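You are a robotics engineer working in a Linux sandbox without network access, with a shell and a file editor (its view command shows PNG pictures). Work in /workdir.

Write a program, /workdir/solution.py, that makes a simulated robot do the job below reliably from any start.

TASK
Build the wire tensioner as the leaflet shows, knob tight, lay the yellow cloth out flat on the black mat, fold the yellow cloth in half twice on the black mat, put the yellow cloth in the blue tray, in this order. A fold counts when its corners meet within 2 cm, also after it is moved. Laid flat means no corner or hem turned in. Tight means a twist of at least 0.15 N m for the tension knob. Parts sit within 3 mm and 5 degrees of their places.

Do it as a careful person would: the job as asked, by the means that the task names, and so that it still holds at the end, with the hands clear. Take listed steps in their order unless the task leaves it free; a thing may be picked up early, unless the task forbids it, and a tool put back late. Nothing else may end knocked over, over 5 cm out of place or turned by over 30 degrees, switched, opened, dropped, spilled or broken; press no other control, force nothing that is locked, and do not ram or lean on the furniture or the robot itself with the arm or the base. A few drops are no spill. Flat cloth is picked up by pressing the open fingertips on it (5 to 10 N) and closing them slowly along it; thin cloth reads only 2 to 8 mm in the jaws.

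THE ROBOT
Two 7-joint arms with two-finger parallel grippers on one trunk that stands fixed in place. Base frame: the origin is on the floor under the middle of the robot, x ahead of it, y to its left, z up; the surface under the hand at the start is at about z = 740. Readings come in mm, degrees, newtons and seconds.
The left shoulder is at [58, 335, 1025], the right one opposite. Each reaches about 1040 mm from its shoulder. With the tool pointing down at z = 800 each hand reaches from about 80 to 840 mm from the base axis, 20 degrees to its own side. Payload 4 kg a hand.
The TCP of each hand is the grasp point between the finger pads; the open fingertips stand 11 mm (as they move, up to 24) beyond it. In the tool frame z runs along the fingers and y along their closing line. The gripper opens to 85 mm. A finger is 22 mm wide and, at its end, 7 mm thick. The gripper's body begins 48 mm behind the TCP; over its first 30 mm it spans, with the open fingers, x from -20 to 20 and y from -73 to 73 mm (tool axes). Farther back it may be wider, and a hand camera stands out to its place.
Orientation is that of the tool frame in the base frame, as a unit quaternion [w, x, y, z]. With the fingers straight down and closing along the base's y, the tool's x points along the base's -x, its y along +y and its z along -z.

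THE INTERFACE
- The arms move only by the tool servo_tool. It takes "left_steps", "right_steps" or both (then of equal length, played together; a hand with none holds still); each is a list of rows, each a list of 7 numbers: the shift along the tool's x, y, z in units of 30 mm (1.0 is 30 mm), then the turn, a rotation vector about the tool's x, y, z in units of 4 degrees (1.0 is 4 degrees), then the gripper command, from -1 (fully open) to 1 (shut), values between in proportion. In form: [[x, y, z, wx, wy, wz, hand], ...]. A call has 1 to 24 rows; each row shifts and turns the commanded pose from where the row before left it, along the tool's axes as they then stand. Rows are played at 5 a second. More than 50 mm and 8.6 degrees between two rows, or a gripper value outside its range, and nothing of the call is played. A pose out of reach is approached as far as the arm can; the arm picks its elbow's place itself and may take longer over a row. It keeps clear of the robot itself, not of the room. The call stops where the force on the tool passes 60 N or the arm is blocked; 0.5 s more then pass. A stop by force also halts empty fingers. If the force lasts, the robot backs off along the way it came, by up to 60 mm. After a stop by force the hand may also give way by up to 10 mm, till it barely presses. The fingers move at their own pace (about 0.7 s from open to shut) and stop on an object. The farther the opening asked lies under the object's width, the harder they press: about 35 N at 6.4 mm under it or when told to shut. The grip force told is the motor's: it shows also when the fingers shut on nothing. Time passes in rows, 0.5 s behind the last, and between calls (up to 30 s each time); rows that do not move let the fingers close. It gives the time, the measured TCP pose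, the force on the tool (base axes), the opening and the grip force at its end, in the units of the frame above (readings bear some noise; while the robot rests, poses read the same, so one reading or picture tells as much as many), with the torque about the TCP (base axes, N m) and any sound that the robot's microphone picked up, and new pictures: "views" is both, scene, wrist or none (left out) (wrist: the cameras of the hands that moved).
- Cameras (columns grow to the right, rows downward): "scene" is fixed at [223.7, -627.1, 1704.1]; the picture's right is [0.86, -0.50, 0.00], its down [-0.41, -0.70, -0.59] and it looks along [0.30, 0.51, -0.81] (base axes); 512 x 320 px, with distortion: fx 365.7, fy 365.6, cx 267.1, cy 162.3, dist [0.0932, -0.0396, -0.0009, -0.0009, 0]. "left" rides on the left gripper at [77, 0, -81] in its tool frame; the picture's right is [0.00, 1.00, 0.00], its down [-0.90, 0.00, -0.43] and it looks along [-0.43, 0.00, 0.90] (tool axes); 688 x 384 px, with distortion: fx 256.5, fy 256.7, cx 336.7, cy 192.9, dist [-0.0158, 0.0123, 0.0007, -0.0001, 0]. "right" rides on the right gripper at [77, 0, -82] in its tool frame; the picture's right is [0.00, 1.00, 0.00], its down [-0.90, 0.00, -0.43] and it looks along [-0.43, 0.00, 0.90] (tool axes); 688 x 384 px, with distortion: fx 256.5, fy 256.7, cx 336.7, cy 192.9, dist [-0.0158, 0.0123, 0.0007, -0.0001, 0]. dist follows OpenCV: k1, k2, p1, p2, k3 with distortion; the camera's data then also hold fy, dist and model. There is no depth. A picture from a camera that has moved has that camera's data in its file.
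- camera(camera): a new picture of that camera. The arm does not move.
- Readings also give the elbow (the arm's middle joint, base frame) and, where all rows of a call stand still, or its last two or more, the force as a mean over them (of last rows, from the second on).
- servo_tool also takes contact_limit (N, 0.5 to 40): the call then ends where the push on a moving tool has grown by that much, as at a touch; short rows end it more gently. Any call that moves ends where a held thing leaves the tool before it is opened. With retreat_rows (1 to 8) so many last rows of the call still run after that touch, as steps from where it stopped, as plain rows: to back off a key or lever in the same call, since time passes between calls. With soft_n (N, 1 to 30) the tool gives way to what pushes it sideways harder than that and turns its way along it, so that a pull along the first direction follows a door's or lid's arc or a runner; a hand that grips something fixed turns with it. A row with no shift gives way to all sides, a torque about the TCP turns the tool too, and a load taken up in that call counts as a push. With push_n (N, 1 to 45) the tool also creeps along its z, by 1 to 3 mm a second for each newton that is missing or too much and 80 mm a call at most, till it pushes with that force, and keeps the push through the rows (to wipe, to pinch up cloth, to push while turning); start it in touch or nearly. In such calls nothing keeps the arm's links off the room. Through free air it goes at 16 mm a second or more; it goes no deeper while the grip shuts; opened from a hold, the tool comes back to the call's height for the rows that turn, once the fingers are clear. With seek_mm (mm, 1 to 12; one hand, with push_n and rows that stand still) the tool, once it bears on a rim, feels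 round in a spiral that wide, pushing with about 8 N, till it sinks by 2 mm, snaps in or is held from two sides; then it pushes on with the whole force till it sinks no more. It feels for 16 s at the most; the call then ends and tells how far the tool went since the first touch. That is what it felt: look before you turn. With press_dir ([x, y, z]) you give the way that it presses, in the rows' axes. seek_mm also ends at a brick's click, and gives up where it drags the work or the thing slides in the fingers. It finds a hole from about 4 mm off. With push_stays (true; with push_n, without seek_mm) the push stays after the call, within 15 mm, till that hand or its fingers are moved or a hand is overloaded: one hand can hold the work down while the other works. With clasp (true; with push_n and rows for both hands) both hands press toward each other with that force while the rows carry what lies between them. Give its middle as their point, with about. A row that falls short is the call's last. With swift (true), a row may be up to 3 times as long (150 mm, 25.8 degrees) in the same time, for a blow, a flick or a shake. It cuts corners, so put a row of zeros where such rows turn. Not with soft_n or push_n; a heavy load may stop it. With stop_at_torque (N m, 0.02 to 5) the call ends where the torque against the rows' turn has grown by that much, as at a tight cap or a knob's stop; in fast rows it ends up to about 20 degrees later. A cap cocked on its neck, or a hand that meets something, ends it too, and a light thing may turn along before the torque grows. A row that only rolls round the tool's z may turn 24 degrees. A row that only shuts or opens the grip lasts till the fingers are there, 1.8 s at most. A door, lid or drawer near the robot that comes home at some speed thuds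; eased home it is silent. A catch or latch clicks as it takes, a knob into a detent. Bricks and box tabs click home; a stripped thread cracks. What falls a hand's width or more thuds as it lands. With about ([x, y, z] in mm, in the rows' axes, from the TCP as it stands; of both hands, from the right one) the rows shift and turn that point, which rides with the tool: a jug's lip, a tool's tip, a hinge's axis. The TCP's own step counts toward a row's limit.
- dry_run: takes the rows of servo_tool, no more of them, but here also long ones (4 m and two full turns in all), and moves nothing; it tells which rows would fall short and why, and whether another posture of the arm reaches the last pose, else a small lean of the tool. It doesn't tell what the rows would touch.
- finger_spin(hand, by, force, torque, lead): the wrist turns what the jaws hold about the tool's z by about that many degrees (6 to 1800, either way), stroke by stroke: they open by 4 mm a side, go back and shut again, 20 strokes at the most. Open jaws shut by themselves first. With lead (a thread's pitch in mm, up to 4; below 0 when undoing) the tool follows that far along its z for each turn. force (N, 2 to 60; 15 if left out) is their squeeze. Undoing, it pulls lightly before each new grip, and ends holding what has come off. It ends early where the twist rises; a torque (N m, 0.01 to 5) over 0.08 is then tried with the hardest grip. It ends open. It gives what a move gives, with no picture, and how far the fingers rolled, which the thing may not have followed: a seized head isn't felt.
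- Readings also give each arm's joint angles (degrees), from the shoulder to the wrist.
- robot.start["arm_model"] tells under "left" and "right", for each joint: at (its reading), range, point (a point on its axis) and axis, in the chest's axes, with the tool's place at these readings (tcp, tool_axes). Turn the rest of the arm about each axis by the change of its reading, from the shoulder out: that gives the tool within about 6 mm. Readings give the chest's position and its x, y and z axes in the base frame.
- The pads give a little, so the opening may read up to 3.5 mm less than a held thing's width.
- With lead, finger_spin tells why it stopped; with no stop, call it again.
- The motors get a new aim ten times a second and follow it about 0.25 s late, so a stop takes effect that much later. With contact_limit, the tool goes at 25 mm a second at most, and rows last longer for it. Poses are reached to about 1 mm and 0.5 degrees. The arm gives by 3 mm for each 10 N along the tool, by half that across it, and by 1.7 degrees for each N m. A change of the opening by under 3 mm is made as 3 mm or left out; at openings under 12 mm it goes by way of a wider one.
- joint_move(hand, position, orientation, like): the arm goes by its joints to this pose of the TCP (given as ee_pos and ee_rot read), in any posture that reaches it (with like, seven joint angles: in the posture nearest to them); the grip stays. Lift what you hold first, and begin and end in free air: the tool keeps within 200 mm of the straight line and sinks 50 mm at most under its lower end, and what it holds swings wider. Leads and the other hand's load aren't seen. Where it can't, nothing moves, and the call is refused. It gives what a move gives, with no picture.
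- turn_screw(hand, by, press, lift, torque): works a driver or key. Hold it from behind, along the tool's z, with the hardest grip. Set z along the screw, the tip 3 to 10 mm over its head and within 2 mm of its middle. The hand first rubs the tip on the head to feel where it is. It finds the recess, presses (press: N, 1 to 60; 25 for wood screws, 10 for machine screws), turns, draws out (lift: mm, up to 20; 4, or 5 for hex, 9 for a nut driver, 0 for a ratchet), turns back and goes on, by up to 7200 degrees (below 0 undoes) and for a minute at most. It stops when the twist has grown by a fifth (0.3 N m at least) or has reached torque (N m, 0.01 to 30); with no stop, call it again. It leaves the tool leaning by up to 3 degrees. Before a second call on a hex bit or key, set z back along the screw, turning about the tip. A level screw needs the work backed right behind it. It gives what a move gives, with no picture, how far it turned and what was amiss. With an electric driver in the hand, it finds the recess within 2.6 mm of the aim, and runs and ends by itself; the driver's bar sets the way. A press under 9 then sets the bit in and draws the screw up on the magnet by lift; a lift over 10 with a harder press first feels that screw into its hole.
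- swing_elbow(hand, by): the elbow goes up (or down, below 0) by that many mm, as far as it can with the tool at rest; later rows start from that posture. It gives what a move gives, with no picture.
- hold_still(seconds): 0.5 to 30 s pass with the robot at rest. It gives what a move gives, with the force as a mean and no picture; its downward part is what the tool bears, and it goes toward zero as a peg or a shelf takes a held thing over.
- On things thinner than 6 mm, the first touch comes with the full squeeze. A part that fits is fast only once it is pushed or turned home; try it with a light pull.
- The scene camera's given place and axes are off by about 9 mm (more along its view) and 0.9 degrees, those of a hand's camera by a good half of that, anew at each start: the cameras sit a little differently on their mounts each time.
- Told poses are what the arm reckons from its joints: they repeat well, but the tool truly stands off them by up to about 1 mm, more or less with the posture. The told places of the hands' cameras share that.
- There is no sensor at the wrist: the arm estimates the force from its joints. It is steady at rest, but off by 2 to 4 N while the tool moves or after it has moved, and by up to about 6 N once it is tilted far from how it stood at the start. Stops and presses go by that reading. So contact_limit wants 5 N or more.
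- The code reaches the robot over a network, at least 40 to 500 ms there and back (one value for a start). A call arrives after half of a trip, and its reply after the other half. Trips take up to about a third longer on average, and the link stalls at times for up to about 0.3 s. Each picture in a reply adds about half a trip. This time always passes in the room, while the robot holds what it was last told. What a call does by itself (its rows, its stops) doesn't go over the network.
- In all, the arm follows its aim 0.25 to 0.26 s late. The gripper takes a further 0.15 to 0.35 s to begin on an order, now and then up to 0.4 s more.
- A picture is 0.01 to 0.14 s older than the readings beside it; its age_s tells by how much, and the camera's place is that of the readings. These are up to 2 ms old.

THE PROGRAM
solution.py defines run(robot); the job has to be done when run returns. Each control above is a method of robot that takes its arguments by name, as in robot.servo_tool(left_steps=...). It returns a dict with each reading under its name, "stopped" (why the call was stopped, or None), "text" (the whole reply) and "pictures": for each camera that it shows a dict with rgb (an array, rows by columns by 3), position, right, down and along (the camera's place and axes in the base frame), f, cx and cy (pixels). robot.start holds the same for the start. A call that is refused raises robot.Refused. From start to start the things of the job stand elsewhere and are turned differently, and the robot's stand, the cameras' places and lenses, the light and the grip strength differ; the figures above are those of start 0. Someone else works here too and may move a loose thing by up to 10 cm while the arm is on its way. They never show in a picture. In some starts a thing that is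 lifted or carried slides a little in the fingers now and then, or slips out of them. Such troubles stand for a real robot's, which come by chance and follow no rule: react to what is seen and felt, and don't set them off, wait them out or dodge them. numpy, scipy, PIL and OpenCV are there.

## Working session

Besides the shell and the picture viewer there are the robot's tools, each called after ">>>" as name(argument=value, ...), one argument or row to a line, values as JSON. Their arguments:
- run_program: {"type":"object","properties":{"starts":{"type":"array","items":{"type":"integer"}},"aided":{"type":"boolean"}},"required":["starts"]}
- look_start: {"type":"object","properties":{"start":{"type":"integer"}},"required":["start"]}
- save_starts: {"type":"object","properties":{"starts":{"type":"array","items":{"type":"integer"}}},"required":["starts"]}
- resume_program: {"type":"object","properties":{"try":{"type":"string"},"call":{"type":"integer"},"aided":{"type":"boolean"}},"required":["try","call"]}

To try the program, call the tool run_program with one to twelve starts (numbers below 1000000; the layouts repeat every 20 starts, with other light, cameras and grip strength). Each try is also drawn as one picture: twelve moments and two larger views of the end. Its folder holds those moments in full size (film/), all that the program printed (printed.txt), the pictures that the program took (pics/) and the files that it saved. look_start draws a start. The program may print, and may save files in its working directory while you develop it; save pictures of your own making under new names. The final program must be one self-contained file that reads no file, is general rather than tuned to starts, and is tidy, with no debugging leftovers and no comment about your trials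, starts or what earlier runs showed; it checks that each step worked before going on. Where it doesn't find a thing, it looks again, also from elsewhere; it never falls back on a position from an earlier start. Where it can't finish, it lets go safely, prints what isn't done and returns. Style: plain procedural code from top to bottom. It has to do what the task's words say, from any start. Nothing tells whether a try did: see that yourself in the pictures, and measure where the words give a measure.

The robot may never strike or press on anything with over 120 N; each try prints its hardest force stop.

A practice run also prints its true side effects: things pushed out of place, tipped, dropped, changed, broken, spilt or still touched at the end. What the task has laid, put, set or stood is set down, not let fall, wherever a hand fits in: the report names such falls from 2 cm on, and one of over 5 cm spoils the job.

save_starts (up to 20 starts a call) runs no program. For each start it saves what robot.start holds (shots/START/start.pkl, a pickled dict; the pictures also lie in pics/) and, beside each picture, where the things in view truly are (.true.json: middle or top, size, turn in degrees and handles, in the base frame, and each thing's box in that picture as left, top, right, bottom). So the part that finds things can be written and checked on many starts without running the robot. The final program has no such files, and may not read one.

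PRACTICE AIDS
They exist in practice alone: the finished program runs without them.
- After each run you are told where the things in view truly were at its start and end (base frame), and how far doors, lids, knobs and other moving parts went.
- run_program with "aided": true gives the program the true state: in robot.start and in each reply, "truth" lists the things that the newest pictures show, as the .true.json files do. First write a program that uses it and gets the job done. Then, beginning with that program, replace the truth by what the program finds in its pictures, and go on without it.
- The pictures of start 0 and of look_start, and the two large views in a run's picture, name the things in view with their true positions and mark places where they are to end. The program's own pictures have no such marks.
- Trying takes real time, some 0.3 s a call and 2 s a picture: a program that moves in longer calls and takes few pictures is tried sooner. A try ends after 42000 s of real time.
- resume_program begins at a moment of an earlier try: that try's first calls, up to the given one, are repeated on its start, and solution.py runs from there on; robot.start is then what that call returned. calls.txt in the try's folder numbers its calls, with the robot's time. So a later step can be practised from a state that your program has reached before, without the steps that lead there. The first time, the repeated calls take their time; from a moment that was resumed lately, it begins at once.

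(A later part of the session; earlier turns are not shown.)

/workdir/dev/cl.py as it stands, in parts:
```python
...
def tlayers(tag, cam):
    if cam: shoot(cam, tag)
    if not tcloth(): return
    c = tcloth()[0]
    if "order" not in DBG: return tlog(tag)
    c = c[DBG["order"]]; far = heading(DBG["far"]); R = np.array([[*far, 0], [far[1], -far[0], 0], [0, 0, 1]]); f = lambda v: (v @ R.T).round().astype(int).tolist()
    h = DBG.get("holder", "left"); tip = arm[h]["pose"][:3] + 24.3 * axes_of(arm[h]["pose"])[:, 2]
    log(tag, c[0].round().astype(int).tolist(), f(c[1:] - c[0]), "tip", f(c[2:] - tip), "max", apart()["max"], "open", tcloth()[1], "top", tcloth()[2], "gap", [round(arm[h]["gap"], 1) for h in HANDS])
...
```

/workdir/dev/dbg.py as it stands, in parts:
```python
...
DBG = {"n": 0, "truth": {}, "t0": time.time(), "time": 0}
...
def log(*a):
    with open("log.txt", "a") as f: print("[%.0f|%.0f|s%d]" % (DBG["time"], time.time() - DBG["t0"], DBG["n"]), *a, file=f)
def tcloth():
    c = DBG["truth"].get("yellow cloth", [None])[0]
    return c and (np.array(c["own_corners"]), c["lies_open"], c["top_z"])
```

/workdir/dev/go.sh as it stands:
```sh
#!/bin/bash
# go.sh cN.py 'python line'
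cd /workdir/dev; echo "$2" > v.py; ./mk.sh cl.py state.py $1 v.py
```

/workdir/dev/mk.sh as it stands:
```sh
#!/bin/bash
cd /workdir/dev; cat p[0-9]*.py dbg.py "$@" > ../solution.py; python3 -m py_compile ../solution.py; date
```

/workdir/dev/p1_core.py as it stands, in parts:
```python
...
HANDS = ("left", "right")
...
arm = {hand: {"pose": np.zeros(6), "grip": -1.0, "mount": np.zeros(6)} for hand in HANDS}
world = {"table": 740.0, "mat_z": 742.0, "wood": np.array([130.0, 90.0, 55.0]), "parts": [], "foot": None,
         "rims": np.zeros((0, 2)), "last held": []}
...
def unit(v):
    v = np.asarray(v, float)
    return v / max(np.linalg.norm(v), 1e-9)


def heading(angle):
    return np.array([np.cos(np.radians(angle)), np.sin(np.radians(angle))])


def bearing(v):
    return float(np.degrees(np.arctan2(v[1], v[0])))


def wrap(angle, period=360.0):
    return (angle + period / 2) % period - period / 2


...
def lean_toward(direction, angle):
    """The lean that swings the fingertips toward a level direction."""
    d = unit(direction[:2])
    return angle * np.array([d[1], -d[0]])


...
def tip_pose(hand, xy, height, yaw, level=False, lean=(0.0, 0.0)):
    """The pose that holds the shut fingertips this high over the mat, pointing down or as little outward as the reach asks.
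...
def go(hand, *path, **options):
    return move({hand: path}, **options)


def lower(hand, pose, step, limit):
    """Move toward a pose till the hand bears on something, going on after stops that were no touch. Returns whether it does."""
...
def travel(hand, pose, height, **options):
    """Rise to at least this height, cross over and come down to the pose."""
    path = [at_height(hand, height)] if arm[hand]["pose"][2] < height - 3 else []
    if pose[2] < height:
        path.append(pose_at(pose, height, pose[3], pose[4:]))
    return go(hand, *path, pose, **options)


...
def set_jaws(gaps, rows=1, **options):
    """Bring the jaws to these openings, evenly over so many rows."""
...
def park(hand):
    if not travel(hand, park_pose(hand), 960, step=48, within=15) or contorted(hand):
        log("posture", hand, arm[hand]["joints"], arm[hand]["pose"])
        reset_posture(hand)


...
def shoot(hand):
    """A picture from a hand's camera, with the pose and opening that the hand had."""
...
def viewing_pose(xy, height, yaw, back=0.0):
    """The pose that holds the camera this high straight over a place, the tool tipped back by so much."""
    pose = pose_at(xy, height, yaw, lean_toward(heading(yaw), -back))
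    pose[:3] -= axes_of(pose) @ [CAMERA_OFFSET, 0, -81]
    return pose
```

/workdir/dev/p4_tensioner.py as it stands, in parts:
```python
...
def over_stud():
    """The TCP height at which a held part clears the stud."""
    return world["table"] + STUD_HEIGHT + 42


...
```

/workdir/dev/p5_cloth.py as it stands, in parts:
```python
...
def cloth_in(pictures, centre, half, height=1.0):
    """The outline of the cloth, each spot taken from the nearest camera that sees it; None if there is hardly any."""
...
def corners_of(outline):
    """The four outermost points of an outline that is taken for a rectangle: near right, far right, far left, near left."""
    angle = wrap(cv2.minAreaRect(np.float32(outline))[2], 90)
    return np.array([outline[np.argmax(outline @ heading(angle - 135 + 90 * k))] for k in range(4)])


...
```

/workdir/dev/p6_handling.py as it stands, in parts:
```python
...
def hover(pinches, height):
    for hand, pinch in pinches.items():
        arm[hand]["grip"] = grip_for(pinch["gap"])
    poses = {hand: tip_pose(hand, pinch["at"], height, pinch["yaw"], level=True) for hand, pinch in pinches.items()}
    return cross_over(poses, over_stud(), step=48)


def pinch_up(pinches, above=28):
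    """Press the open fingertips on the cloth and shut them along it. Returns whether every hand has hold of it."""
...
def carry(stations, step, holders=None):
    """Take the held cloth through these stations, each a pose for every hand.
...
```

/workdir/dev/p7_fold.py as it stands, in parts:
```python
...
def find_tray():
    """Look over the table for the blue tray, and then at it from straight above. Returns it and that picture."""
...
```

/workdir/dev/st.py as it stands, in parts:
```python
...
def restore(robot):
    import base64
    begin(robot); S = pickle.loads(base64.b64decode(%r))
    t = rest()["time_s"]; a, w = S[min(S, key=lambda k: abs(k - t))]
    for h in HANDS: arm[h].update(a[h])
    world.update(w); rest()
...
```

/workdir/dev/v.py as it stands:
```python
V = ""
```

```bash
cd /workdir/dev; cat c29.py; echo ------; cat c33.py; echo ------; cat c22.py; ls ../runs/068_start62 | head -50; ls ../runs
```

```text
def layers(tag, cam="right"):
    if cam: truth_of(bot.camera(camera=cam))
    c = tcloth()[0][ORDER]
    log(tag, c[0].round().astype(int).tolist(), (c[1:] - c[0]).round().astype(int).tolist(), "max", apart()["max"], "open", tcloth()[1], "top", tcloth()[2], "gap", arm["left"]["gap"])
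def take_stack(c, depth=30):
    inward = unit(c[2] - c[0]); line = bearing(inward) + 90
    pinch = {"at": c[0] + depth * inward, "line": line, "gap": 82, "share": 0.5, "yaw": 140 + wrap(bearing(inward) - 140, 180)}
    pinch_up({"left": pinch}); return pinch, inward
def side_look(spot, way, tag):
    arm["left"]["grip"] = -1.0
    travel("left", viewing_pose(spot + 80 * way, world["table"] + 190, bearing(way), 45), 860, step=48, within=15); shoot("left", tag); layers(tag, None)
def run(robot):
    global ORDER
    restore(robot); ORDER = [1, 0, 3, 2]; log("V", V)
    outline = cloth_in([shoot(h) for h in HANDS], world["mat"]["middle"], 330); layers("start")
    park("right"); tray, _ = find_tray()
    pinch, inward = take_stack(np.roll(corners_of(outline), -1, 0), V[0]); spot, yaw = pinch["at"], pinch["yaw"]
    way = heading(45 + tray["yaw"]); end = tray["middle"] + 70 * way; last = yaw + wrap(bearing(-way) - bearing(inward))
    carry([{"left": tip_pose("left", spot + on * inward, h, yaw)} for on, h in ((15, 50), (70, 150), (130, 235))], 15); layers("lift", "left")
    carry([{"left": tip_pose("left", end - back * way, h, last)} for back, h in ((170, 240), (150, 180), (70, 95), (20, 35), (0, 4))], 20); layers("laid", "left")
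    set_jaws({"left": 80}, 10); layers("open", "left")
    side_look(end, way, "opened")
    for back, spread_gap in V[1]:
        arm["left"]["grip"] = 1.0
        travel("left", tip_pose("left", end - back * way, 50, last), 840, step=48)
        lower("left", tip_pose("left", end - back * way, 2, last), 5, 6); log("pressed at", arm["left"]["pose"])
        if spread_gap > 0: sweep_jaws({"left": dict(pinch, gap=spread_gap - 6)}, True, 3)
        elif spread_gap < 0: follow({"left": [arm["left"]["pose"]] * 2 + [arm["left"]["pose"] + np.pad(-spread_gap * way, (0, 4))]}, 4, push_n=3)
        layers("down", "left")
        side_look(end, way, "ironed")
    find_tray(); layers("end", None)
------
def tray_job(outline):
    DBG["holder"] = "right"
    for _ in range(1):
        if put_in_tray(outline): break
        log("FAIL tray"); let_go(); outline = look_at_mat(); tlayers("AGAIN", None)
        if not is_folded(outline, (150, 166), (20, 22)): return
    else: return
    tray, picture = find_tray(); outline = cloth_in([picture], tray["middle"], 200, 4); tlayers("TRAY", None); is_folded(outline, (150, 166), (20, 22))
    log("inside", round(within_rectangle(outline, tray).min()))
    pat_corners(outline); find_tray(); tlayers("END", None)
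def fold_job(outline):
    name_layers(outline); tlayers("FOLD1", None)
    if not second_fold(outline): return log("FAIL fold2")
    outline = look_at_mat(); tlayers("FOLD2", None); ok = is_folded(outline, (150, 166), (20, 22)); log("CHECK2", ok, apart()["max"])
    tray_job(outline)
def run(robot):
    restore(robot); exec(V, globals())
    fold_job(cloth_in([shoot(h) for h in HANDS], world["mat"]["middle"], 330))
------
def rel():
    c = tcloth()[0]; order = np.argsort(c[:, 2]); return (c[order] - c[order[0]]).round().astype(int).tolist()
def stack(outline, tag):
    c = corners_of(outline); park("left"); closeups("right", c[1], bearing(c[1] - c[3]) - 25, tag)
def cloth_job():
    outline = lay_flat(); log("FLAT"); outline = square_up(outline); log("FLAT", lies_flat(outline))
    if not first_fold(outline): return log("FAIL fold1")
    outline = look_at_mat(); tlog("FOLD1"); ok = is_folded(outline, (150, 340), (9, 16)); log("CHECK1", ok)
    if area_of(outline) > 0.62 * 340 * 300: return
    if not second_fold(outline): return log("FAIL fold2")
    outline = look_at_mat(); tlog("FOLD2"); ok = is_folded(outline, (150, 163), (14, 12)); log("CHECK2", ok, apart()["max"])
    stack(outline, "stack")
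    c = corners_of(outline); mid = world["mat"]["middle"]; end = np.array([c[:, 0].mean(), mid[1] + 110])
    travel("right", viewing_pose(c[:2].mean(0) + (0, -90), world["table"] + 300, -90, 55), over_stud(), step=48, within=15)
    if not move_packet(outline, end, heading(90), ((250, 152, 0), (165, 122, 12), (65, 45, 25), (30, 18, 25), (0, 7, 25))): return log("FAIL relay")
    outline = look_at_mat(); tlog("RELAID"); ok = is_folded(outline, (150, 163), (14, 12)); log("CHECK3", ok, apart()["max"])
    stack(outline, "stack")
    if not put_in_tray(outline): return log("FAIL tray")
    find_tray(); tlog("TRAY"); log("END", apart()["max"])
def run(robot):
    global ROUNDS, FACE_DEPTH, LAND, CREASE_DEPTH
    v = variant(robot)
    ROUNDS, (FACE_DEPTH, LAND), CREASE_DEPTH = 12, ((28, -12), (19, -12), (22, -30))[v % 3], (22, 30)[v // 3 % 2]
    begin(robot); log("DONE variant", FACE_DEPTH, LAND, CREASE_DEPTH); survey(); search_table(False); park("right")
    try:
        fetch_cloth(); cloth_job()
    except Trouble as e: log("TROUBLE", e)
    let_go(); park("left"); park("right")
calls.txt
film.png
log.txt
printed.txt
s001_l_run.pkl
s001_l_run.png
s002_r_run.pkl
s002_r_run.png
s003_r_edge.pkl
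s003_r_edge.png
s004_l_free_corner.pkl
s004_l_free_corner.png
s005_l_under.pkl
s005_l_under.png
s006_l_slid.pkl
s006_l_slid.png
s007_l_shut.pkl
s007_l_shut.png
s008_r_both.pkl
s008_r_both.png
s009_l_corner_below.pkl
s009_l_corner_below.png
s010_l_lean.pkl
s010_l_lean.png
s011_l_look_at_mat.pkl
s011_l_look_at_mat.png
s012_r_look_at_mat.pkl
s012_r_look_at_mat.png
s013_l_edge.pkl
s013_l_edge.png
s014_r_free_corner.pkl
s014_r_free_corner.png
s015_r_under.pkl
s015_r_under.png
s016_r_slid.pkl
s016_r_slid.png
s017_r_shut.pkl
s017_r_shut.png
s018_l_look_at_mat.pkl
s018_l_look_at_mat.png
s019_r_look_at_mat.pkl
s019_r_look_at_mat.png
solution.py
002_start1
003_start1
004_start1
005_start1
006_start11
006_start14
006_start2
006_start9
007_start11
007_start2
008_start11
008_start2
009_start11
009_start2
009_start5
009_start7
010_start5
011_start5
012_start5
013_start5
014_start0
014_start1
014_start10
014_start11
014_start12
014_start2
014_start3
014_start4
014_start6
014_start7
014_start8
014_start9
015_start0
015_start11
015_start13
015_start14
015_start15
015_start16
015_start17
015_start18
015_start19
015_start29
015_start4
015_start8
016_start0
016_start1
016_start2
016_start3
016_start5
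016_start7
017_start5
018_start5
019_start5
020_start5
021_start5
022_start3
023_start5
024_start0
024_start1
024_start2
024_start3
024_start4
024_start6
024_start7
024_start8
025_start0
025_start1
025_start10
025_start11
025_start4
025_start6
025_start8
025_start9
026_start9
027_start9
028_start9
029_start9
030_start9
031_start9
032_start9
033_start9
034_start9
035_start9
036_start9
037_start9
038_start9
039_start9
040_start20
040_start21
040_start22
040_start23
040_start24
040_start25
040_start26
040_start27
040_start28
040_start30
040_start32
040_start34
041_start27
042_start27
043_start27
044_start27
045_start27
046_start5
047_start40
047_start41
047_start42
047_start43
047_start44
047_start45
047_start46
047_start47
047_start48
047_start49
047_start50
047_start51
048_start52
048_start53
048_start54
048_start55
048_start56
048_start57
048_start58
048_start59
048_start60
048_start61
048_start62
048_start63
049_start62
050_start62
051_start62
052_start62
053_start62
054_start62
055_start62
056_start62
057_start62
058_start62
059_start62
060_start62
061_start62
062_start62
063_start62
064_start62
065_start62
066_start62
067_start62
068_start62
```

```bash
cd /workdir/dev; cat st.py; cat lg.sh zs.py full.py; cut -c1-230 ../runs/068_start62/log.txt | head -30; sed -n 128,138p ../runs/068_start62/calls.txt | cut -c1-150; cut -c1-200 ../runs/059_start62/log.txt; cut -c1-200 ../runs/058_start62/log.txt
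```

```text
# st.py RUN sNNN [RUN sNNN ...]: states for resume_program, chosen by the robot's time
import sys,glob,pickle,base64
S={}
for run,s in zip(sys.argv[1::2],sys.argv[2::2]):
    f=glob.glob(f'/workdir/runs/{run}/{s}*.pkl')[0]; d=pickle.load(open(f,'rb'))
    S[d['time']]=(d['arm'],d['world'])
    L=[l.split() for l in open(f'/workdir/runs/{run}/calls.txt') if l[0].isdigit()]
    print(run,d['time'],[l[:3] for l in L if abs(float(l[1])-d['time'])<0.7])
open('/workdir/dev/state.py','w').write('''
def restore(robot):
    import base64
    begin(robot); S = pickle.loads(base64.b64decode(%r))
    t = rest()["time_s"]; a, w = S[min(S, key=lambda k: abs(k - t))]
    for h in HANDS: arm[h].update(a[h])
    world.update(w); rest()
'''%base64.b64encode(pickle.dumps(S)))
#!/bin/bash
sed 's/np.float64//g; s/np.True_/T/g; s/array//g; s/\(\.[0-9][0-9]\)[0-9]*/\1/g; s/the force on the tool changed.*got/TOUCH/; s/  */ /g' /workdir/runs/$1/log.txt | cut -c1-${2:-400}
# zs.py RUN[,RUN] cols half zoom names...: pictures cropped round the true corners
exec(open('/workdir/dev/off.py').read())
ims=[]; H=int(sys.argv[3]); Z=float(sys.argv[4])
for run in sys.argv[1].split(','):
  for f in sorted(glob.glob(f'/workdir/runs/{run}*/s[0-9]*.png')):
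    if any(o in os.path.basename(f) for o in sys.argv[5:]):
        p=load(f,True)
        if 'yellow cloth' not in p['truth']: continue
        c=np.array(p['truth']['yellow cloth'][0]['own_corners']); q=project(p,c); m=np.median(q,0).astype(int)
        im=bgr(cv2.resize(cv2.getRectSubPix(p['rgb'],(2*H,2*H),tuple(map(float,np.clip(m,0,(687,383))))),None,fx=Z,fy=Z,interpolation=cv2.INTER_CUBIC))
        for k in q: cv2.circle(im,tuple(int(v) for v in (k-np.clip(m,0,(687,383))+H)*Z),2,(255,0,255),-1)
        cv2.putText(im,f.split('runs/')[1].replace('_start',' ')[:-4],(3,14),0,0.45,(0,255,255),1); ims.append(im)
mont(ims,'/workdir/tmp/m.png',int(sys.argv[2]))
# full.py RUN cols scale names...: whole pictures
exec(open('/workdir/dev/off.py').read())
ims=[]; sc=float(sys.argv[3])
for run in sys.argv[1].split(','):
  for f in sorted(glob.glob(f'/workdir/runs/{run}/s[0-9]*.png')):
    if any(o in os.path.basename(f) for o in sys.argv[4:]):
        im=cv2.resize(cv2.imread(f),None,fx=sc,fy=sc,interpolation=cv2.INTER_CUBIC if sc>1 else cv2.INTER_AREA); cv2.putText(im,run[:3]+run[9:]+' '+os.path.basename(f)[:-4],(3,14),0,0.5,(0,255,255),1); ims.append(im)
mont(ims,'/workdir/tmp/m.png',int(sys.argv[2]))
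[231|3|s2] FOLD1 [595, -107, 743] [[4, 10, 2], [-22, -326, 5], [-29, -330, 0]] tip [[-3, 4, -254], [-10, 0, -259]] max 342 open 0.53 top 757.0 gap [85.2, 85.2]
[242|21|s2] edge 6.7
[247|41|s4] raised [592, -106, 743] [[3, 9, 2], [-32, -332, 4], [-37, -336, 0]] tip [[14, 106, -133], [10, 103, -137]] max 347 open 0.47 top 851.0 gap [85.2, 1.9]
[257|85|s6] slid [592, -106, 743] [[3, 9, 2], [-24, -328, 10], [-31, -335, 7]] tip [[34, -30, -9], [28, -36, -12]] max 346 open 0.47 top 851.0 gap [30.5, 1.9]
[259|94|s7] shut [590, -94, 743] [[3, 9, 2], [-21, -311, 23], [-33, -321, 13]] tip [[37, -14, 13], [25, -24, 3]] max 333 open 0.47 top 851.0 gap [2.9, 1.9]
[266|127|s8] both [584, -99, 743] [[2, 9, 1], [16, -36, 43], [8, -51, 44]] tip [[36, 4, 19], [29, -11, 20]] max 75 open 0.27 top 796.0 gap [2.4, 1.9]
[271|154|s9] over [584, -99, 743] [[2, 9, 1], [17, -35, 44], [9, -52, 45]] tip [[36, 5, 19], [29, -12, 20]] max 76 open 0.27 top 798.0 gap [2.4, 35.3]
[271|154|s9] end [ 586.4 -106.9] [ 598.4 -115.9]
[272|163|s10] lean [584, -100, 743] [[1, 11, 1], [2, -12, 26], [-9, -38, 35]] tip [[34, 15, 16], [23, -11, 25]] max 61 open 0.26 top 783.0 gap [2.4, 35.3]
[283|180|s12] FOLD2 [584, -117, 743] [[1, 12, 2], [8, 2, 2], [1, -1, 15]] tip [[14, 339, -258], [7, 337, -245]] max 18 open 0.28 top 763.0 gap [85.2, 85.2]
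[283|180|s12] folded? [-13.9   9.8   4.3   8.6] 1.076 4.6 False
[283|180|s12] CHECK2 True 18
[296|206|s12] edge 7.7
[301|230|s14] raised [611, -100, 743] [[3, 11, 2], [-30, 22, 2], [-34, 18, 15]] tip [[34, -112, -136], [30, -116, -123]] max 41 open 0.26 top 857.0 gap [1.9, 85.2]
[312|280|s16] slid [635, -83, 743] [[8, 5, 1], [-34, 19, 29], [-39, 12, 35]] tip [[10, 31, 11], [4, 25, 17]] max 58 open 0.26 top 857.0 gap [1.9, 29.5]
[314|288|s17] shut [636, -83, 743] [[7, 7, 2], [-37, 20, 28], [-43, 20, 29]] tip [[8, 22, 19], [2, 21, 20]] max 59 open 0.26 top 857.0 gap [1.9, 2.4]
[326|340|s17] FAIL tray
[345|354|s19] AGAIN [635, -83, 743] [[7, 9, 2], [-60, 38, 0], [-63, 33, 11]] tip [[34, 36, -259], [31, 30, -248]] max 74 open 0.31 top 769.0 gap [85.2, 85.2]
[345|354|s19] folded? [67.1 -6.4  1.2 -9.2] 1.23 3.5 True
128 272.3 s servo_tool
129 272.4 s camera
130 274.1 s servo_tool
131 276.4 s servo_tool
132 283.0 s servo_tool
133 283.1 s camera
134 283.3 s camera
135 285.8 s servo_tool
136 288.4 s servo_tool
137 290.9 s servo_tool
138 292.1 s servo_tool
[288|1|s0] V (30, ((5, 0), (5, 30), (40, -55)))
[288|3|s2] start [591, -96, 743] [[5, -8, 1], [1, 3, 3], [3, 8, 9]] max 18 open 0.28 top 765.0 gap 85.2
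[294|6|s3] tray {'middle': array([473.6, 445.9]), 'sides': array([242.4, 222.1]), 'yaw': 5.572197437286377}
[310|38|s3] pinched [('left', 6.7, array([573., -86., 766., 143.,  -0.,  -0.]))]
[315|52|s3] lift [472, -11, 965] [[8, -8, 13], [0, 0, 14], [-6, 5, 26]] max 27 open 0.14 top 1011.0 gap 4.1
[323|76|s3] laid [524, 509, 745] [[6, 6, 7], [-4, -4, 8], [-9, -9, 21]] max 25 open 0.23 top 787.0 gap 4.1
[328|88|s3] open [517, 507, 745] [[8, 12, 4], [-6, 10, 10], [-12, 5, 17]] max 25 open 0.24 top 786.0 gap 79.9
[337|94|s4] opened [517, 507, 745] [[8, 12, 4], [-6, 10, 10], [-12, 5, 17]] max 25 open 0.24 top 786.0 gap 84.7
[347|105|s4] pressed at [516.3 495.5 772.3 230.6   0.3  -0. ]
[347|106|s4] down [503, 513, 745] [[14, 11, 0], [7, 11, 1], [7, 10, 10]] max 18 open 0.25 top 776.0 gap 0.0
[356|114|s5] ironed [502, 514, 745] [[12, 13, 0], [8, 10, 3], [5, 8, 10]] max 18 open 0.25 top 777.0 gap 85.2
[365|123|s5] pressed at [515.1 496.7 771.7 230.4  -0.2   0.2]
[374|159|s5] down [486, 524, 745] [[11, 14, 1], [9, 11, 2], [10, 10, 6]] max 18 open 0.24 top 776.0 gap 30.0
[384|166|s6] ironed [482, 524, 745] [[11, 16, 0], [11, 11, 2], [12, 8, 7]] max 19 open 0.24 top 777.0 gap 84.7
[393|176|s6] pressed at [493.7 469.9 772.7 230.6  -0.3   0. ]
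[397|190|s6] down [514, 550, 745] [[7, 11, 7], [14, 12, 8], [22, 13, 6]] max 26 open 0.24 top 786.0 gap 0.0
[408|199|s7] ironed [513, 550, 745] [[9, 11, 7], [15, 12, 8], [22, 13, 7]] max 26 open 0.25 top 774.0 gap 85.2
[411|201|s8] tray {'middle': array([471.2, 447.6]), 'sides': array([241.8, 221.8]), 'yaw': 6.581944942474365}
[411|201|s8] end [513, 550, 745] [[9, 11, 7], [15, 12, 8], [22, 13, 7]] max 26 open 0.25 top 774.0 gap 85.2
[288|1|s0] V 30
[288|3|s2] start [591, -96, 743] [[5, -8, 1], [1, 3, 3], [3, 8, 9]] max 18 open 0.28 top 765.0 gap 85.2
[293|5|s3] tray {'middle': array([473.3, 446.1]), 'sides': array([242.5, 222.2]), 'yaw': 5.617580413818359}
[308|27|s3] pinched [('left', 5.3, array([438.,  15., 767., 143.,  -0.,  -1.]))]
[308|28|s4] pinch [583, -95, 743] [[3, -9, 1], [0, 3, 3], [2, 10, 6]] max 20 open 0.22 top 791.0 gap 5.3
[310|33|s5] lift50 [575, -95, 743] [[3, -9, 1], [-1, 2, 3], [2, 10, 5]] max 19 open 0.19 top 835.0 gap 5.3
[312|41|s6] lift150 [524, -80, 746] [[28, 10, 11], [35, 10, 27], [46, 10, 38]] max 60 open 0.12 top 941.0 gap 5.3
[314|50|s7] lift235 [569, -120, 830] [[32, 12, 11], [43, 7, 28], [54, 8, 40]] max 68 open 0.12 top 1026.0 gap 5.3
[324|83|s9] lay240 [534, 339, 824] [[75, 2, 19], [77, -4, 33], [87, -7, 46]] max 99 open 0.12 top 1029.0 gap 5.3
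[326|89|s10] lay180 [524, 358, 766] [[72, -3, 20], [73, -9, 33], [83, -12, 47]] max 96 open 0.12 top 971.0 gap 5.3
[329|98|s11] lay95 [514, 389, 745] [[52, -7, 0], [47, -11, 0], [56, -32, 10]] max 65 open 0.14 top 886.0 gap 5.3
[331|106|s12] lay35 [512, 390, 745] [[50, 3, 0], [31, -5, 0], [51, -10, 4]] max 52 open 0.19 top 826.0 gap 5.3
[332|112|s13] lay4 [509, 397, 745] [[51, -2, 0], [46, 1, 2], [48, 14, 2]] max 51 open 0.19 top 797.0 gap 5.3
[335|123|s13] open [510, 395, 745] [[51, -1, 0], [47, 1, 2], [47, 14, 5]] max 51 open 0.22 top 795.0 gap 45.1
[339|128|s14] tray {'middle': array([473.7, 446. ]), 'sides': array([241.8, 222. ]), 'yaw': 5.572198390960693}
[339|128|s14] end [509, 394, 745] [[52, 2, 0], [47, 3, 2], [47, 15, 6]] max 52 open 0.24 top 786.0 gap 85.2
```

```bash
cd /workdir/dev; mkdir -p old/ctx11; cp p[0-9]*.py cl.py old/ctx11/; cat > c34.py <<'E'
def name_packet(outline):
    c = tcloth()[0]; DBG["order"] = [1, 0, 3, 2]; k = corners_of(outline); DBG["far"] = bearing(k[1] - k[0]); DBG["holder"] = "left"
def tip_pinch(c, k, depth, near_yaw):
    inward = unit(c[k - 2] - c[k])
    return {"at": c[k] + depth * inward, "line": bearing(inward) + 90, "gap": 82, "share": 0.5, "yaw": near_yaw + wrap(bearing(inward) - near_yaw, 180)}, inward
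def watch(spot, off=(60, -230)):
    arm["right"]["grip"] = -1.0
    travel("right", viewing_pose(spot + off, world["table"] + 230, bearing(off), 55), over_stud(), step=48, within=15)
def carry_h(outline, k=2, depth=30, lift=((-10, 50), (-30, 150), (-60, 235)), lay=((170, 240), (150, 180), (70, 95), (20, 35), (0, 4)), lean=0):
    c = corners_of(outline); park("right"); tray, _ = find_tray()
    pinch, inward = tip_pinch(c, k, depth, 225); spot, yaw = pinch["at"], pinch["yaw"]
    watch(c[1], (20, -130))
    pinch_up({"left": pinch}); tlayers("pinch", "right")
    way = heading(45 + tray["yaw"]); end = tray["middle"] + 70 * way; last = yaw + wrap(bearing(-way) - bearing(inward)); L = lean_toward(heading(bearing(way) - 90), lean)
    for on, h in lift:
        carry([{"left": tip_pose("left", spot + on * inward, h, yaw, lean=L)}], 15); tlayers("lift%d" % h, "right")
    for n, (back, h) in enumerate(lay):
        carry([{"left": tip_pose("left", end - back * way, h, last, lean=L * (h > 10))}], 20)
        if n == 0: watch(tray["middle"], (40, -290))
        tlayers("lay%d" % h, "right")
    set_jaws({"left": 60}, 8); tlayers("open", "right"); park("right")
    find_tray(); tlayers("END", None)
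def run(robot):
    restore(robot); log("V", V)
    outline = cloth_in([shoot(h) for h in HANDS], world["mat"]["middle"], 330); name_packet(outline); tlayers("start", None)
    exec(V)
E
python3 st.py 068_start62 s012 048_start62 s028 2>&1 | tail -3; grep -n "FOLD1" ../runs/048_start{62,56,53,52,59}/log.txt | cut -c1-60
```

```text
068_start62 283.0 [['132', '283.0', 's'], ['133', '283.1', 's'], ['134', '283.3', 's']]
048_start62 201.7 [['88', '201.7', 's'], ['89', '201.8', 's'], ['90', '202.0', 's']]
../runs/048_start62/log.txt:29:[228|467|s30] FOLD1 [[600, -1
../runs/048_start56/log.txt:36:[260|451|s34] FOLD1 [[537, 20
../runs/048_start53/log.txt:46:[438|638|s42] FOLD1 [[535, 27
../runs/048_start52/log.txt:72:[460|1015|s46] FOLD1 [[596, -
../runs/048_start59/log.txt:33:[262|505|s32] FOLD1 [[598, -1
```

```bash
cd /workdir/dev; sed -i 's/key=lambda k: abs(k - t))/key=lambda k: 0.2 * abs(k - t) + miss("left", S[k][0]["left"]["pose"]))/' st.py; python3 st.py 068_start62 s012 048_start62 s030 048_start56 s034 048_start53 s042 048_start52 s046 048_start59 s032; ./go.sh c34.py 'V = "carry_h(outline)"'
```

```text
068_start62 283.0 [['132', '283.0', 's'], ['133', '283.1', 's'], ['134', '283.3', 's']]
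048_start62 228.4 [['98', '228.4', 's'], ['99', '228.5', 's'], ['100', '228.7', 's']]
048_start56 260.1 [['103', '260.1', 's'], ['104', '260.4', 's']]
048_start53 437.8 [['154', '437.8', 's'], ['155', '438.2', 's']]
048_start52 460.2 [['178', '460.2', 's'], ['179', '460.3', 's'], ['180', '460.5', 's']]
048_start59 262.3 [['103', '262.3', 's'], ['104', '262.5', 's'], ['105', '263.0', 's']]
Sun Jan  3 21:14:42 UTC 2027
```

>>> resume_program(
  try="068_start62",
  call=134,
  aided=true,
)

```text
start 62: the program ran to its end; ended at 348 s after 34 calls; force stops 0; side effects: none; picture: runs/069_start62/film.png
truly, at the start (base frame, mm): tensioner foot middle [730.0, -352.0, 791.0], turned -84.0 degrees; pressure disc middle [565.0, -306.0, 744.0], turned -170.0 degrees; felt pad middle [549.0, -450.0, 745.0], turned -151.0 degrees; felt pad middle [720.0, -216.0, 745.0], turned -149.0 degrees; pressure disc middle [447.0, -293.0, 744.0], turned -89.0 degrees; buffer sleeve middle [615.0, -361.0, 751.0], turned -172.0 degrees; thrust collar middle [632.0, -200.0, 744.0], turned -26.0 degrees; tension knob middle [371.0, -294.0, 748.0], turned -21.0 degrees; yellow cloth middle [722.0, 377.0, 760.0], its own corners [[750.0, 453.0, 781.0], [636.0, 443.0, 745.0], [669.0, 293.0, 776.0], [785.0, 308.0, 745.0]], 25% lying open; black mat top [545.0, 50.0, 742.0], turned -90.0 degrees; tray top [473.0, 447.0, 744.0], turned -84.0 degrees; blue tray middle [473.0, 447.0, 752.0], turned -84.0 degrees
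truly, at the end (base frame, mm): tensioner foot middle [730.0, -352.0, 791.0], turned -84.0 degrees; pressure disc middle [565.0, -306.0, 744.0], turned -170.0 degrees; felt pad middle [549.0, -450.0, 745.0], turned -151.0 degrees; felt pad middle [720.0, -216.0, 745.0], turned -149.0 degrees; pressure disc middle [447.0, -293.0, 744.0], turned -89.0 degrees; buffer sleeve middle [615.0, -361.0, 751.0], turned -172.0 degrees; thrust collar middle [632.0, -200.0, 744.0], turned -26.0 degrees; tension knob middle [371.0, -294.0, 748.0], turned -21.0 degrees; yellow cloth middle [462.0, 446.0, 759.0], its own corners [[523.0, 382.0, 745.0], [497.0, 407.0, 745.0], [531.0, 385.0, 750.0], [532.0, 381.0, 746.0]], 22% lying open; black mat top [545.0, 50.0, 742.0], turned -90.0 degrees; tray top [473.0, 447.0, 744.0], turned -84.0 degrees; blue tray middle [473.0, 447.0, 752.0], turned -84.0 degrees; white tub middle [720.0, 377.0, 760.0], turned -79.0 degrees
```

```bash
cd /workdir/dev; ./lg.sh 069_start62 220; python3 full.py 069_start62 3 0.75 _r_pinch _r_lift _r_lay _r_open s015
```

```text
[286|509|s0] V carry_h(outline)
[286|510|s2] start [584, -117, 743] [[1, 12, 2], [8, 1, 2], [1, -1, 15]] tip [[28, 338, -258], [21, 336, -245]] max 18 open 0.28 top 763.0 gap [85.2, 85.2]
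[291|514|s3] tray {'middle': ([473.6, 446. ]), 'sides': ([241.4, 221.5]), 'yaw': 5.71}
[314|566|s3] pinched [('left', 7.9, ([568., 24., 767., 233., -0., -0.]))]
[314|567|s4] pinch [589, -105, 743] [[2, 12, 2], [10, 2, 2], [9, -7, 9]] tip [[22, 132, 2], [22, 123, 9]] max 22 open 0.23 top 782.0 gap [7.9, 85.2]
[315|576|s5] lift50 [603, -84, 743] [[4, 3, 2], [10, -9, 2], [7, -17, 11]] tip [[32, 109, -40], [30, 102, -31]] max 22 open 0.21 top 822.0 gap [7.7, 85.2]
[318|588|s6] lift150 [622, 22, 789] [[10, -7, 16], [16, -2, 37], [14, 14, 45]] tip [[50, 26, -67], [48, 42, -59]] max 49 open 0.12 top 929.0 gap [7.7, 85.2]
[320|599|s7] lift235 [637, 43, 872] [[13, -11, 16], [17, -9, 37], [16, 6, 46]] tip [[48, 22, -67], [47, 37, -58]] max 49 open 0.13 top 1013.0 gap [7.7, 85.2]
[327|631|s8] lay240 [442, 340, 878] [[14, -11, 18], [17, -5, 38], [15, 10, 46]] tip [[49, 25, -66], [47, 40, -58]] max 50 open 0.12 top 1019.0 gap [7.7, 85.2]
[329|638|s9] lay180 [455, 356, 816] [[14, -11, 19], [18, -5, 39], [16, 11, 47]] tip [[49, 25, -66], [47, 41, -58]] max 51 open 0.12 top 958.0 gap [7.7, 85.2]
[331|647|s10] lay95 [465, 404, 745] [[27, 11, 0], [34, 0, 12], [33, 9, 24]] tip [[22, 42, -81], [22, 51, -69]] max 42 open 0.14 top 874.0 gap [7.7, 85.2]
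[332|656|s11] lay35 [483, 402, 745] [[26, 24, 0], [34, 15, 0], [33, 10, 5]] tip [[7, 95, -31], [6, 90, -26]] max 37 open 0.18 top 813.0 gap [7.7, 85.2]
[334|662|s12] lay4 [497, 407, 745] [[25, 25, 0], [33, 26, 1], [33, 23, 5]] tip [[6, 118, 1], [5, 115, 5]] max 42 open 0.2 top 789.0 gap [7.7, 85.2]
[338|676|s13] open [497, 407, 745] [[24, 27, 0], [33, 28, 1], [33, 24, 5]] tip [[6, 120, 0], [6, 116, 4]] max 44 open 0.22 top 787.0 gap [60.7, 85.2]
[348|683|s14] tray {'middle': ([473.5, 446.1]), 'sides': ([241.6, 221.5]), 'yaw': 5.71}
[348|683|s14] END [497, 407, 745] [[24, 27, 0], [33, 28, 1], [33, 24, 5]] tip [[55, 79, -268], [54, 75, -264]] max 44 open 0.22 top 787.0 gap [85.2, 85.2]
```

View /workdir/tmp/m.png

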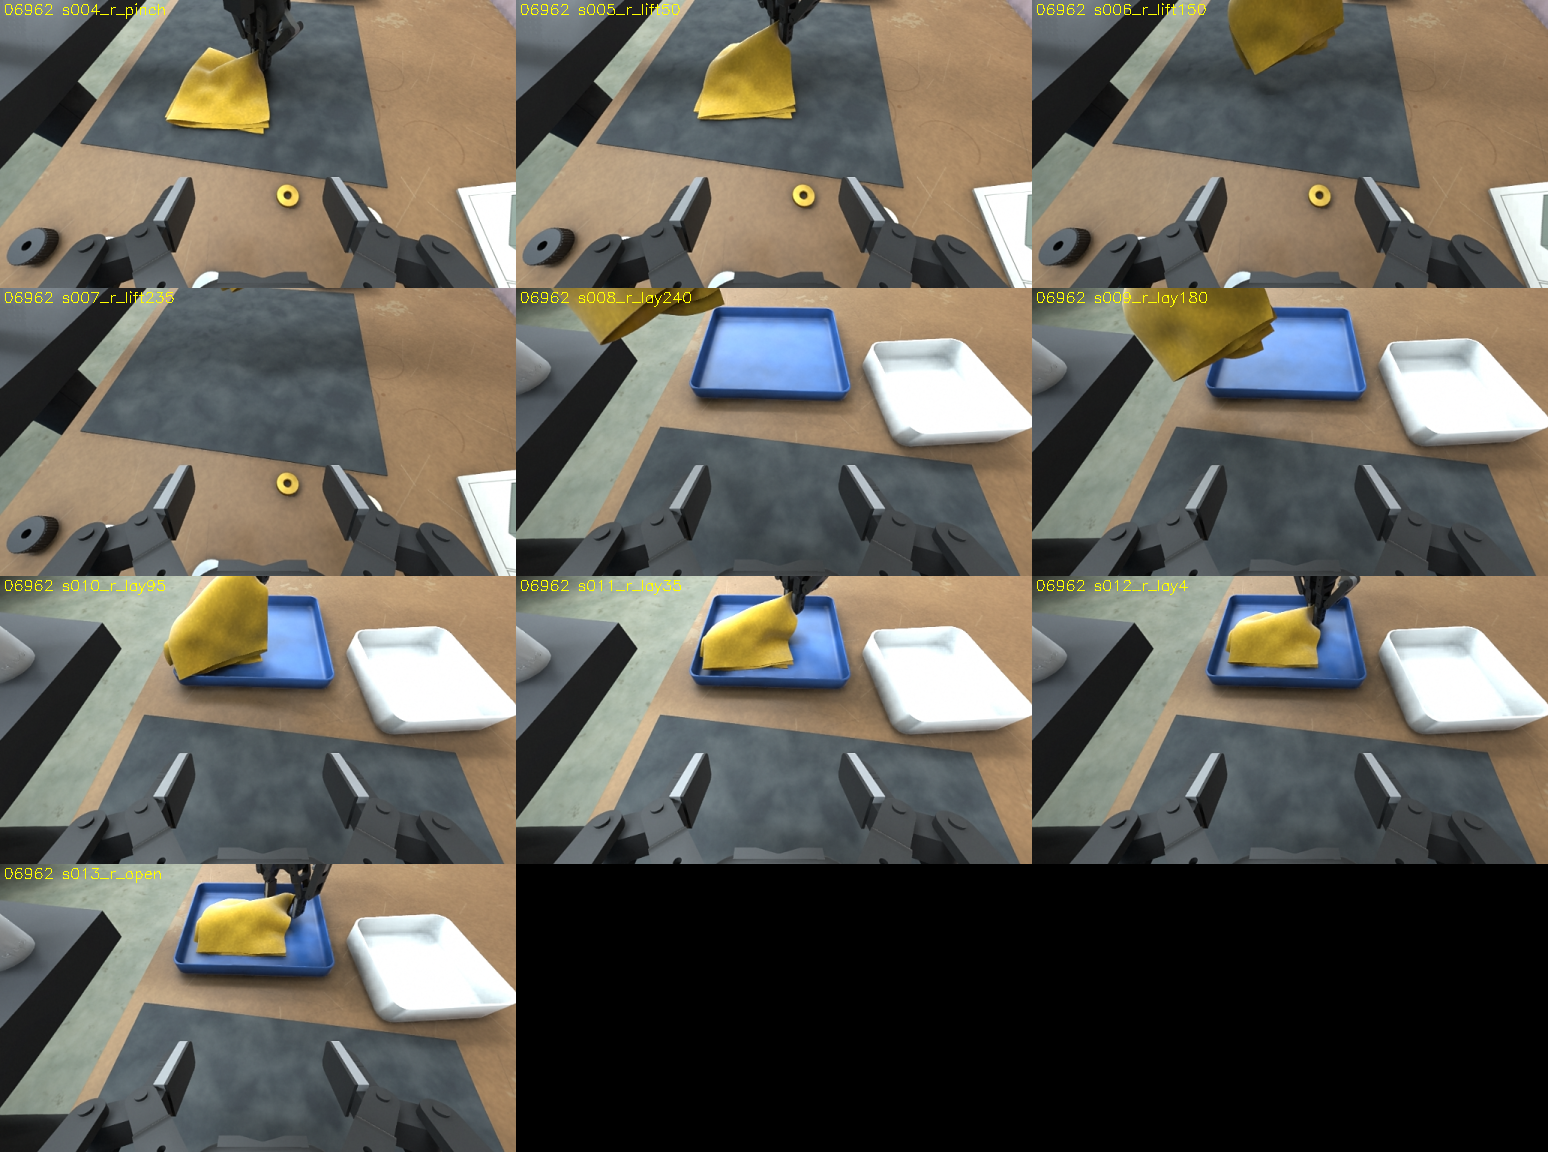

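```bash
cd /workdir/dev
python3 - <<'E'
s=open('c34.py').read()
s=s.replace('def run(robot):','''def arch(outline, depth=30, gaps=(55, 40, 25), lift=(40, 100), back=(40, 80)):
    c = corners_of(outline); park("right")
    pinch, inward = tip_pinch(c, 1, depth, 140); spot, yaw = pinch["at"], pinch["yaw"] + 180 * (pinch["yaw"] < 200) * 0
    hover({"left": pinch}, 28)
    arm["right"]["grip"] = -1.0
    log(travel("right", viewing_pose(c[1] + (0, -175), world["table"] + 190, -90, 62), over_stud(), step=48, within=15), arm["right"]["pose"])
    lower("left", tip_pose("left", spot, -4, yaw, level=True), 5, 8); tlayers("down", "left")
    last = 82
    for gap in gaps:
        set_jaws({"left": gap}, max(3, int((last - gap) / 6)), push_n=4); last = gap
        tlayers("gap%d" % gap, "left"); shoot("right", "gap%d" % gap)
    low = arm["left"]["pose"].copy()
    for h in lift:
        go("left", tip_pose("left", spot + 0.3 * h * inward, h, yaw), step=8); tlayers("lift%d" % h, "left"); shoot("right", "lift")
    go("left", low + (0, 0, 3, 0, 0, 0), step=8)
    for gap in back:
        set_jaws({"left": gap}, 5); tlayers("back%d" % gap, "left")
    shoot("right", "back")
def run(robot):''')
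open('c34.py','w').write(s)
E
./go.sh c34.py 'V = "arch(outline)"'
```

```text
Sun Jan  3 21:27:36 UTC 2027
```

>>> resume_program(
  try="068_start62",
  call=134,
  aided=true,
)

```text
start 62: the program ran to its end; ended at 319 s after 30 calls; force stops 0; side effects: none; picture: runs/070_start62/film.png
truly, at the start (base frame, mm): tensioner foot middle [730.0, -352.0, 791.0], turned -84.0 degrees; pressure disc middle [565.0, -306.0, 744.0], turned -170.0 degrees; felt pad middle [549.0, -450.0, 745.0], turned -151.0 degrees; felt pad middle [720.0, -216.0, 745.0], turned -149.0 degrees; pressure disc middle [447.0, -293.0, 744.0], turned -89.0 degrees; buffer sleeve middle [615.0, -361.0, 751.0], turned -172.0 degrees; thrust collar middle [632.0, -200.0, 744.0], turned -26.0 degrees; tension knob middle [371.0, -294.0, 748.0], turned -21.0 degrees; yellow cloth middle [722.0, 377.0, 760.0], its own corners [[750.0, 453.0, 781.0], [636.0, 443.0, 745.0], [669.0, 293.0, 776.0], [785.0, 308.0, 745.0]], 25% lying open; black mat top [545.0, 50.0, 742.0], turned -90.0 degrees; tray top [473.0, 447.0, 744.0], turned -84.0 degrees; blue tray middle [473.0, 447.0, 752.0], turned -84.0 degrees
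truly, at the end (base frame, mm): tensioner foot middle [730.0, -352.0, 791.0], turned -84.0 degrees; pressure disc middle [565.0, -306.0, 744.0], turned -170.0 degrees; felt pad middle [549.0, -450.0, 745.0], turned -151.0 degrees; felt pad middle [720.0, -216.0, 745.0], turned -149.0 degrees; pressure disc middle [447.0, -293.0, 744.0], turned -89.0 degrees; thrust collar middle [632.0, -200.0, 744.0], turned -26.0 degrees; tension knob middle [371.0, -294.0, 748.0], turned -21.0 degrees; yellow cloth middle [522.0, -45.0, 747.0], its own corners [[589.0, -135.0, 746.0], [590.0, -121.0, 743.0], [603.0, -115.0, 748.0], [608.0, -115.0, 743.0]], 29% lying open; black mat top [545.0, 50.0, 742.0], turned -90.0 degrees; tray top [473.0, 447.0, 744.0], turned -84.0 degrees; tensioner leaflet middle [932.0, -369.0, 873.0], turned -90.0 degrees
```

```bash
cd /workdir/dev; ./lg.sh 070_start62 220; python3 zs.py 070_start62 5 80 1.9 down gap lift back
```

```text
[286|2|s0] V arch(outline)
[286|3|s2] start [584, -117, 743] [[1, 12, 2], [8, 2, 2], [1, -1, 15]] tip [[26, 338, -258], [20, 336, -245]] max 18 open 0.28 top 763.0 gap [85.2, 85.2]
[294|8|s2] True [ 585. -265.9 822.4 -90.3 62.2 0.2]
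[296|11|s3] down [584, -117, 743] [[1, 12, 2], [8, 2, 2], [1, -1, 15]] tip [[27, 16, 8], [20, 13, 21]] max 18 open 0.28 top 763.0 gap [82.3, 85.2]
[300|21|s4] gap55 [579, -118, 743] [[1, 8, 15], [13, -2, 14], [5, 1, 28]] tip [[28, 10, 18], [20, 13, 32]] max 28 open 0.26 top 771.0 gap [54.0, 85.2]
[302|29|s6] gap40 [581, -115, 743] [[-5, 7, 22], [9, 1, 15], [5, 5, 29]] tip [[26, 10, 17], [22, 15, 31]] max 30 open 0.25 top 772.0 gap [38.9, 85.2]
[304|38|s8] gap25 [583, -112, 743] [[-5, 17, 21], [5, 6, 13], [4, 8, 30]] tip [[24, 13, 13], [23, 15, 30]] max 31 open 0.24 top 775.0 gap [23.3, 85.2]
[306|47|s10] lift40 [588, -117, 743] [[0, 8, 16], [-11, -10, 57], [-12, -11, 72]] tip [[18, 14, 21], [17, 13, 36]] max 74 open 0.25 top 815.0 gap [22.8, 85.2]
[310|55|s12] lift100 [588, -120, 743] [[-4, 13, 10], [12, -2, 7], [10, -4, 19]] tip [[53, 39, -92], [51, 37, -80]] max 24 open 0.27 top 768.0 gap [25.9, 85.2]
[316|69|s14] back40 [590, -121, 743] [[-3, 13, 3], [18, -5, 1], [12, -5, 9]] tip [[44, 11, -2], [38, 11, 6]] max 28 open 0.3 top 764.0 gap [40.3, 85.2]
[318|74|s15] back80 [590, -121, 743] [[-2, 14, 3], [18, -5, 0], [13, -5, 5]] tip [[44, 11, -3], [39, 11, 2]] max 28 open 0.29 top 765.0 gap [80.4, 85.2]
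```

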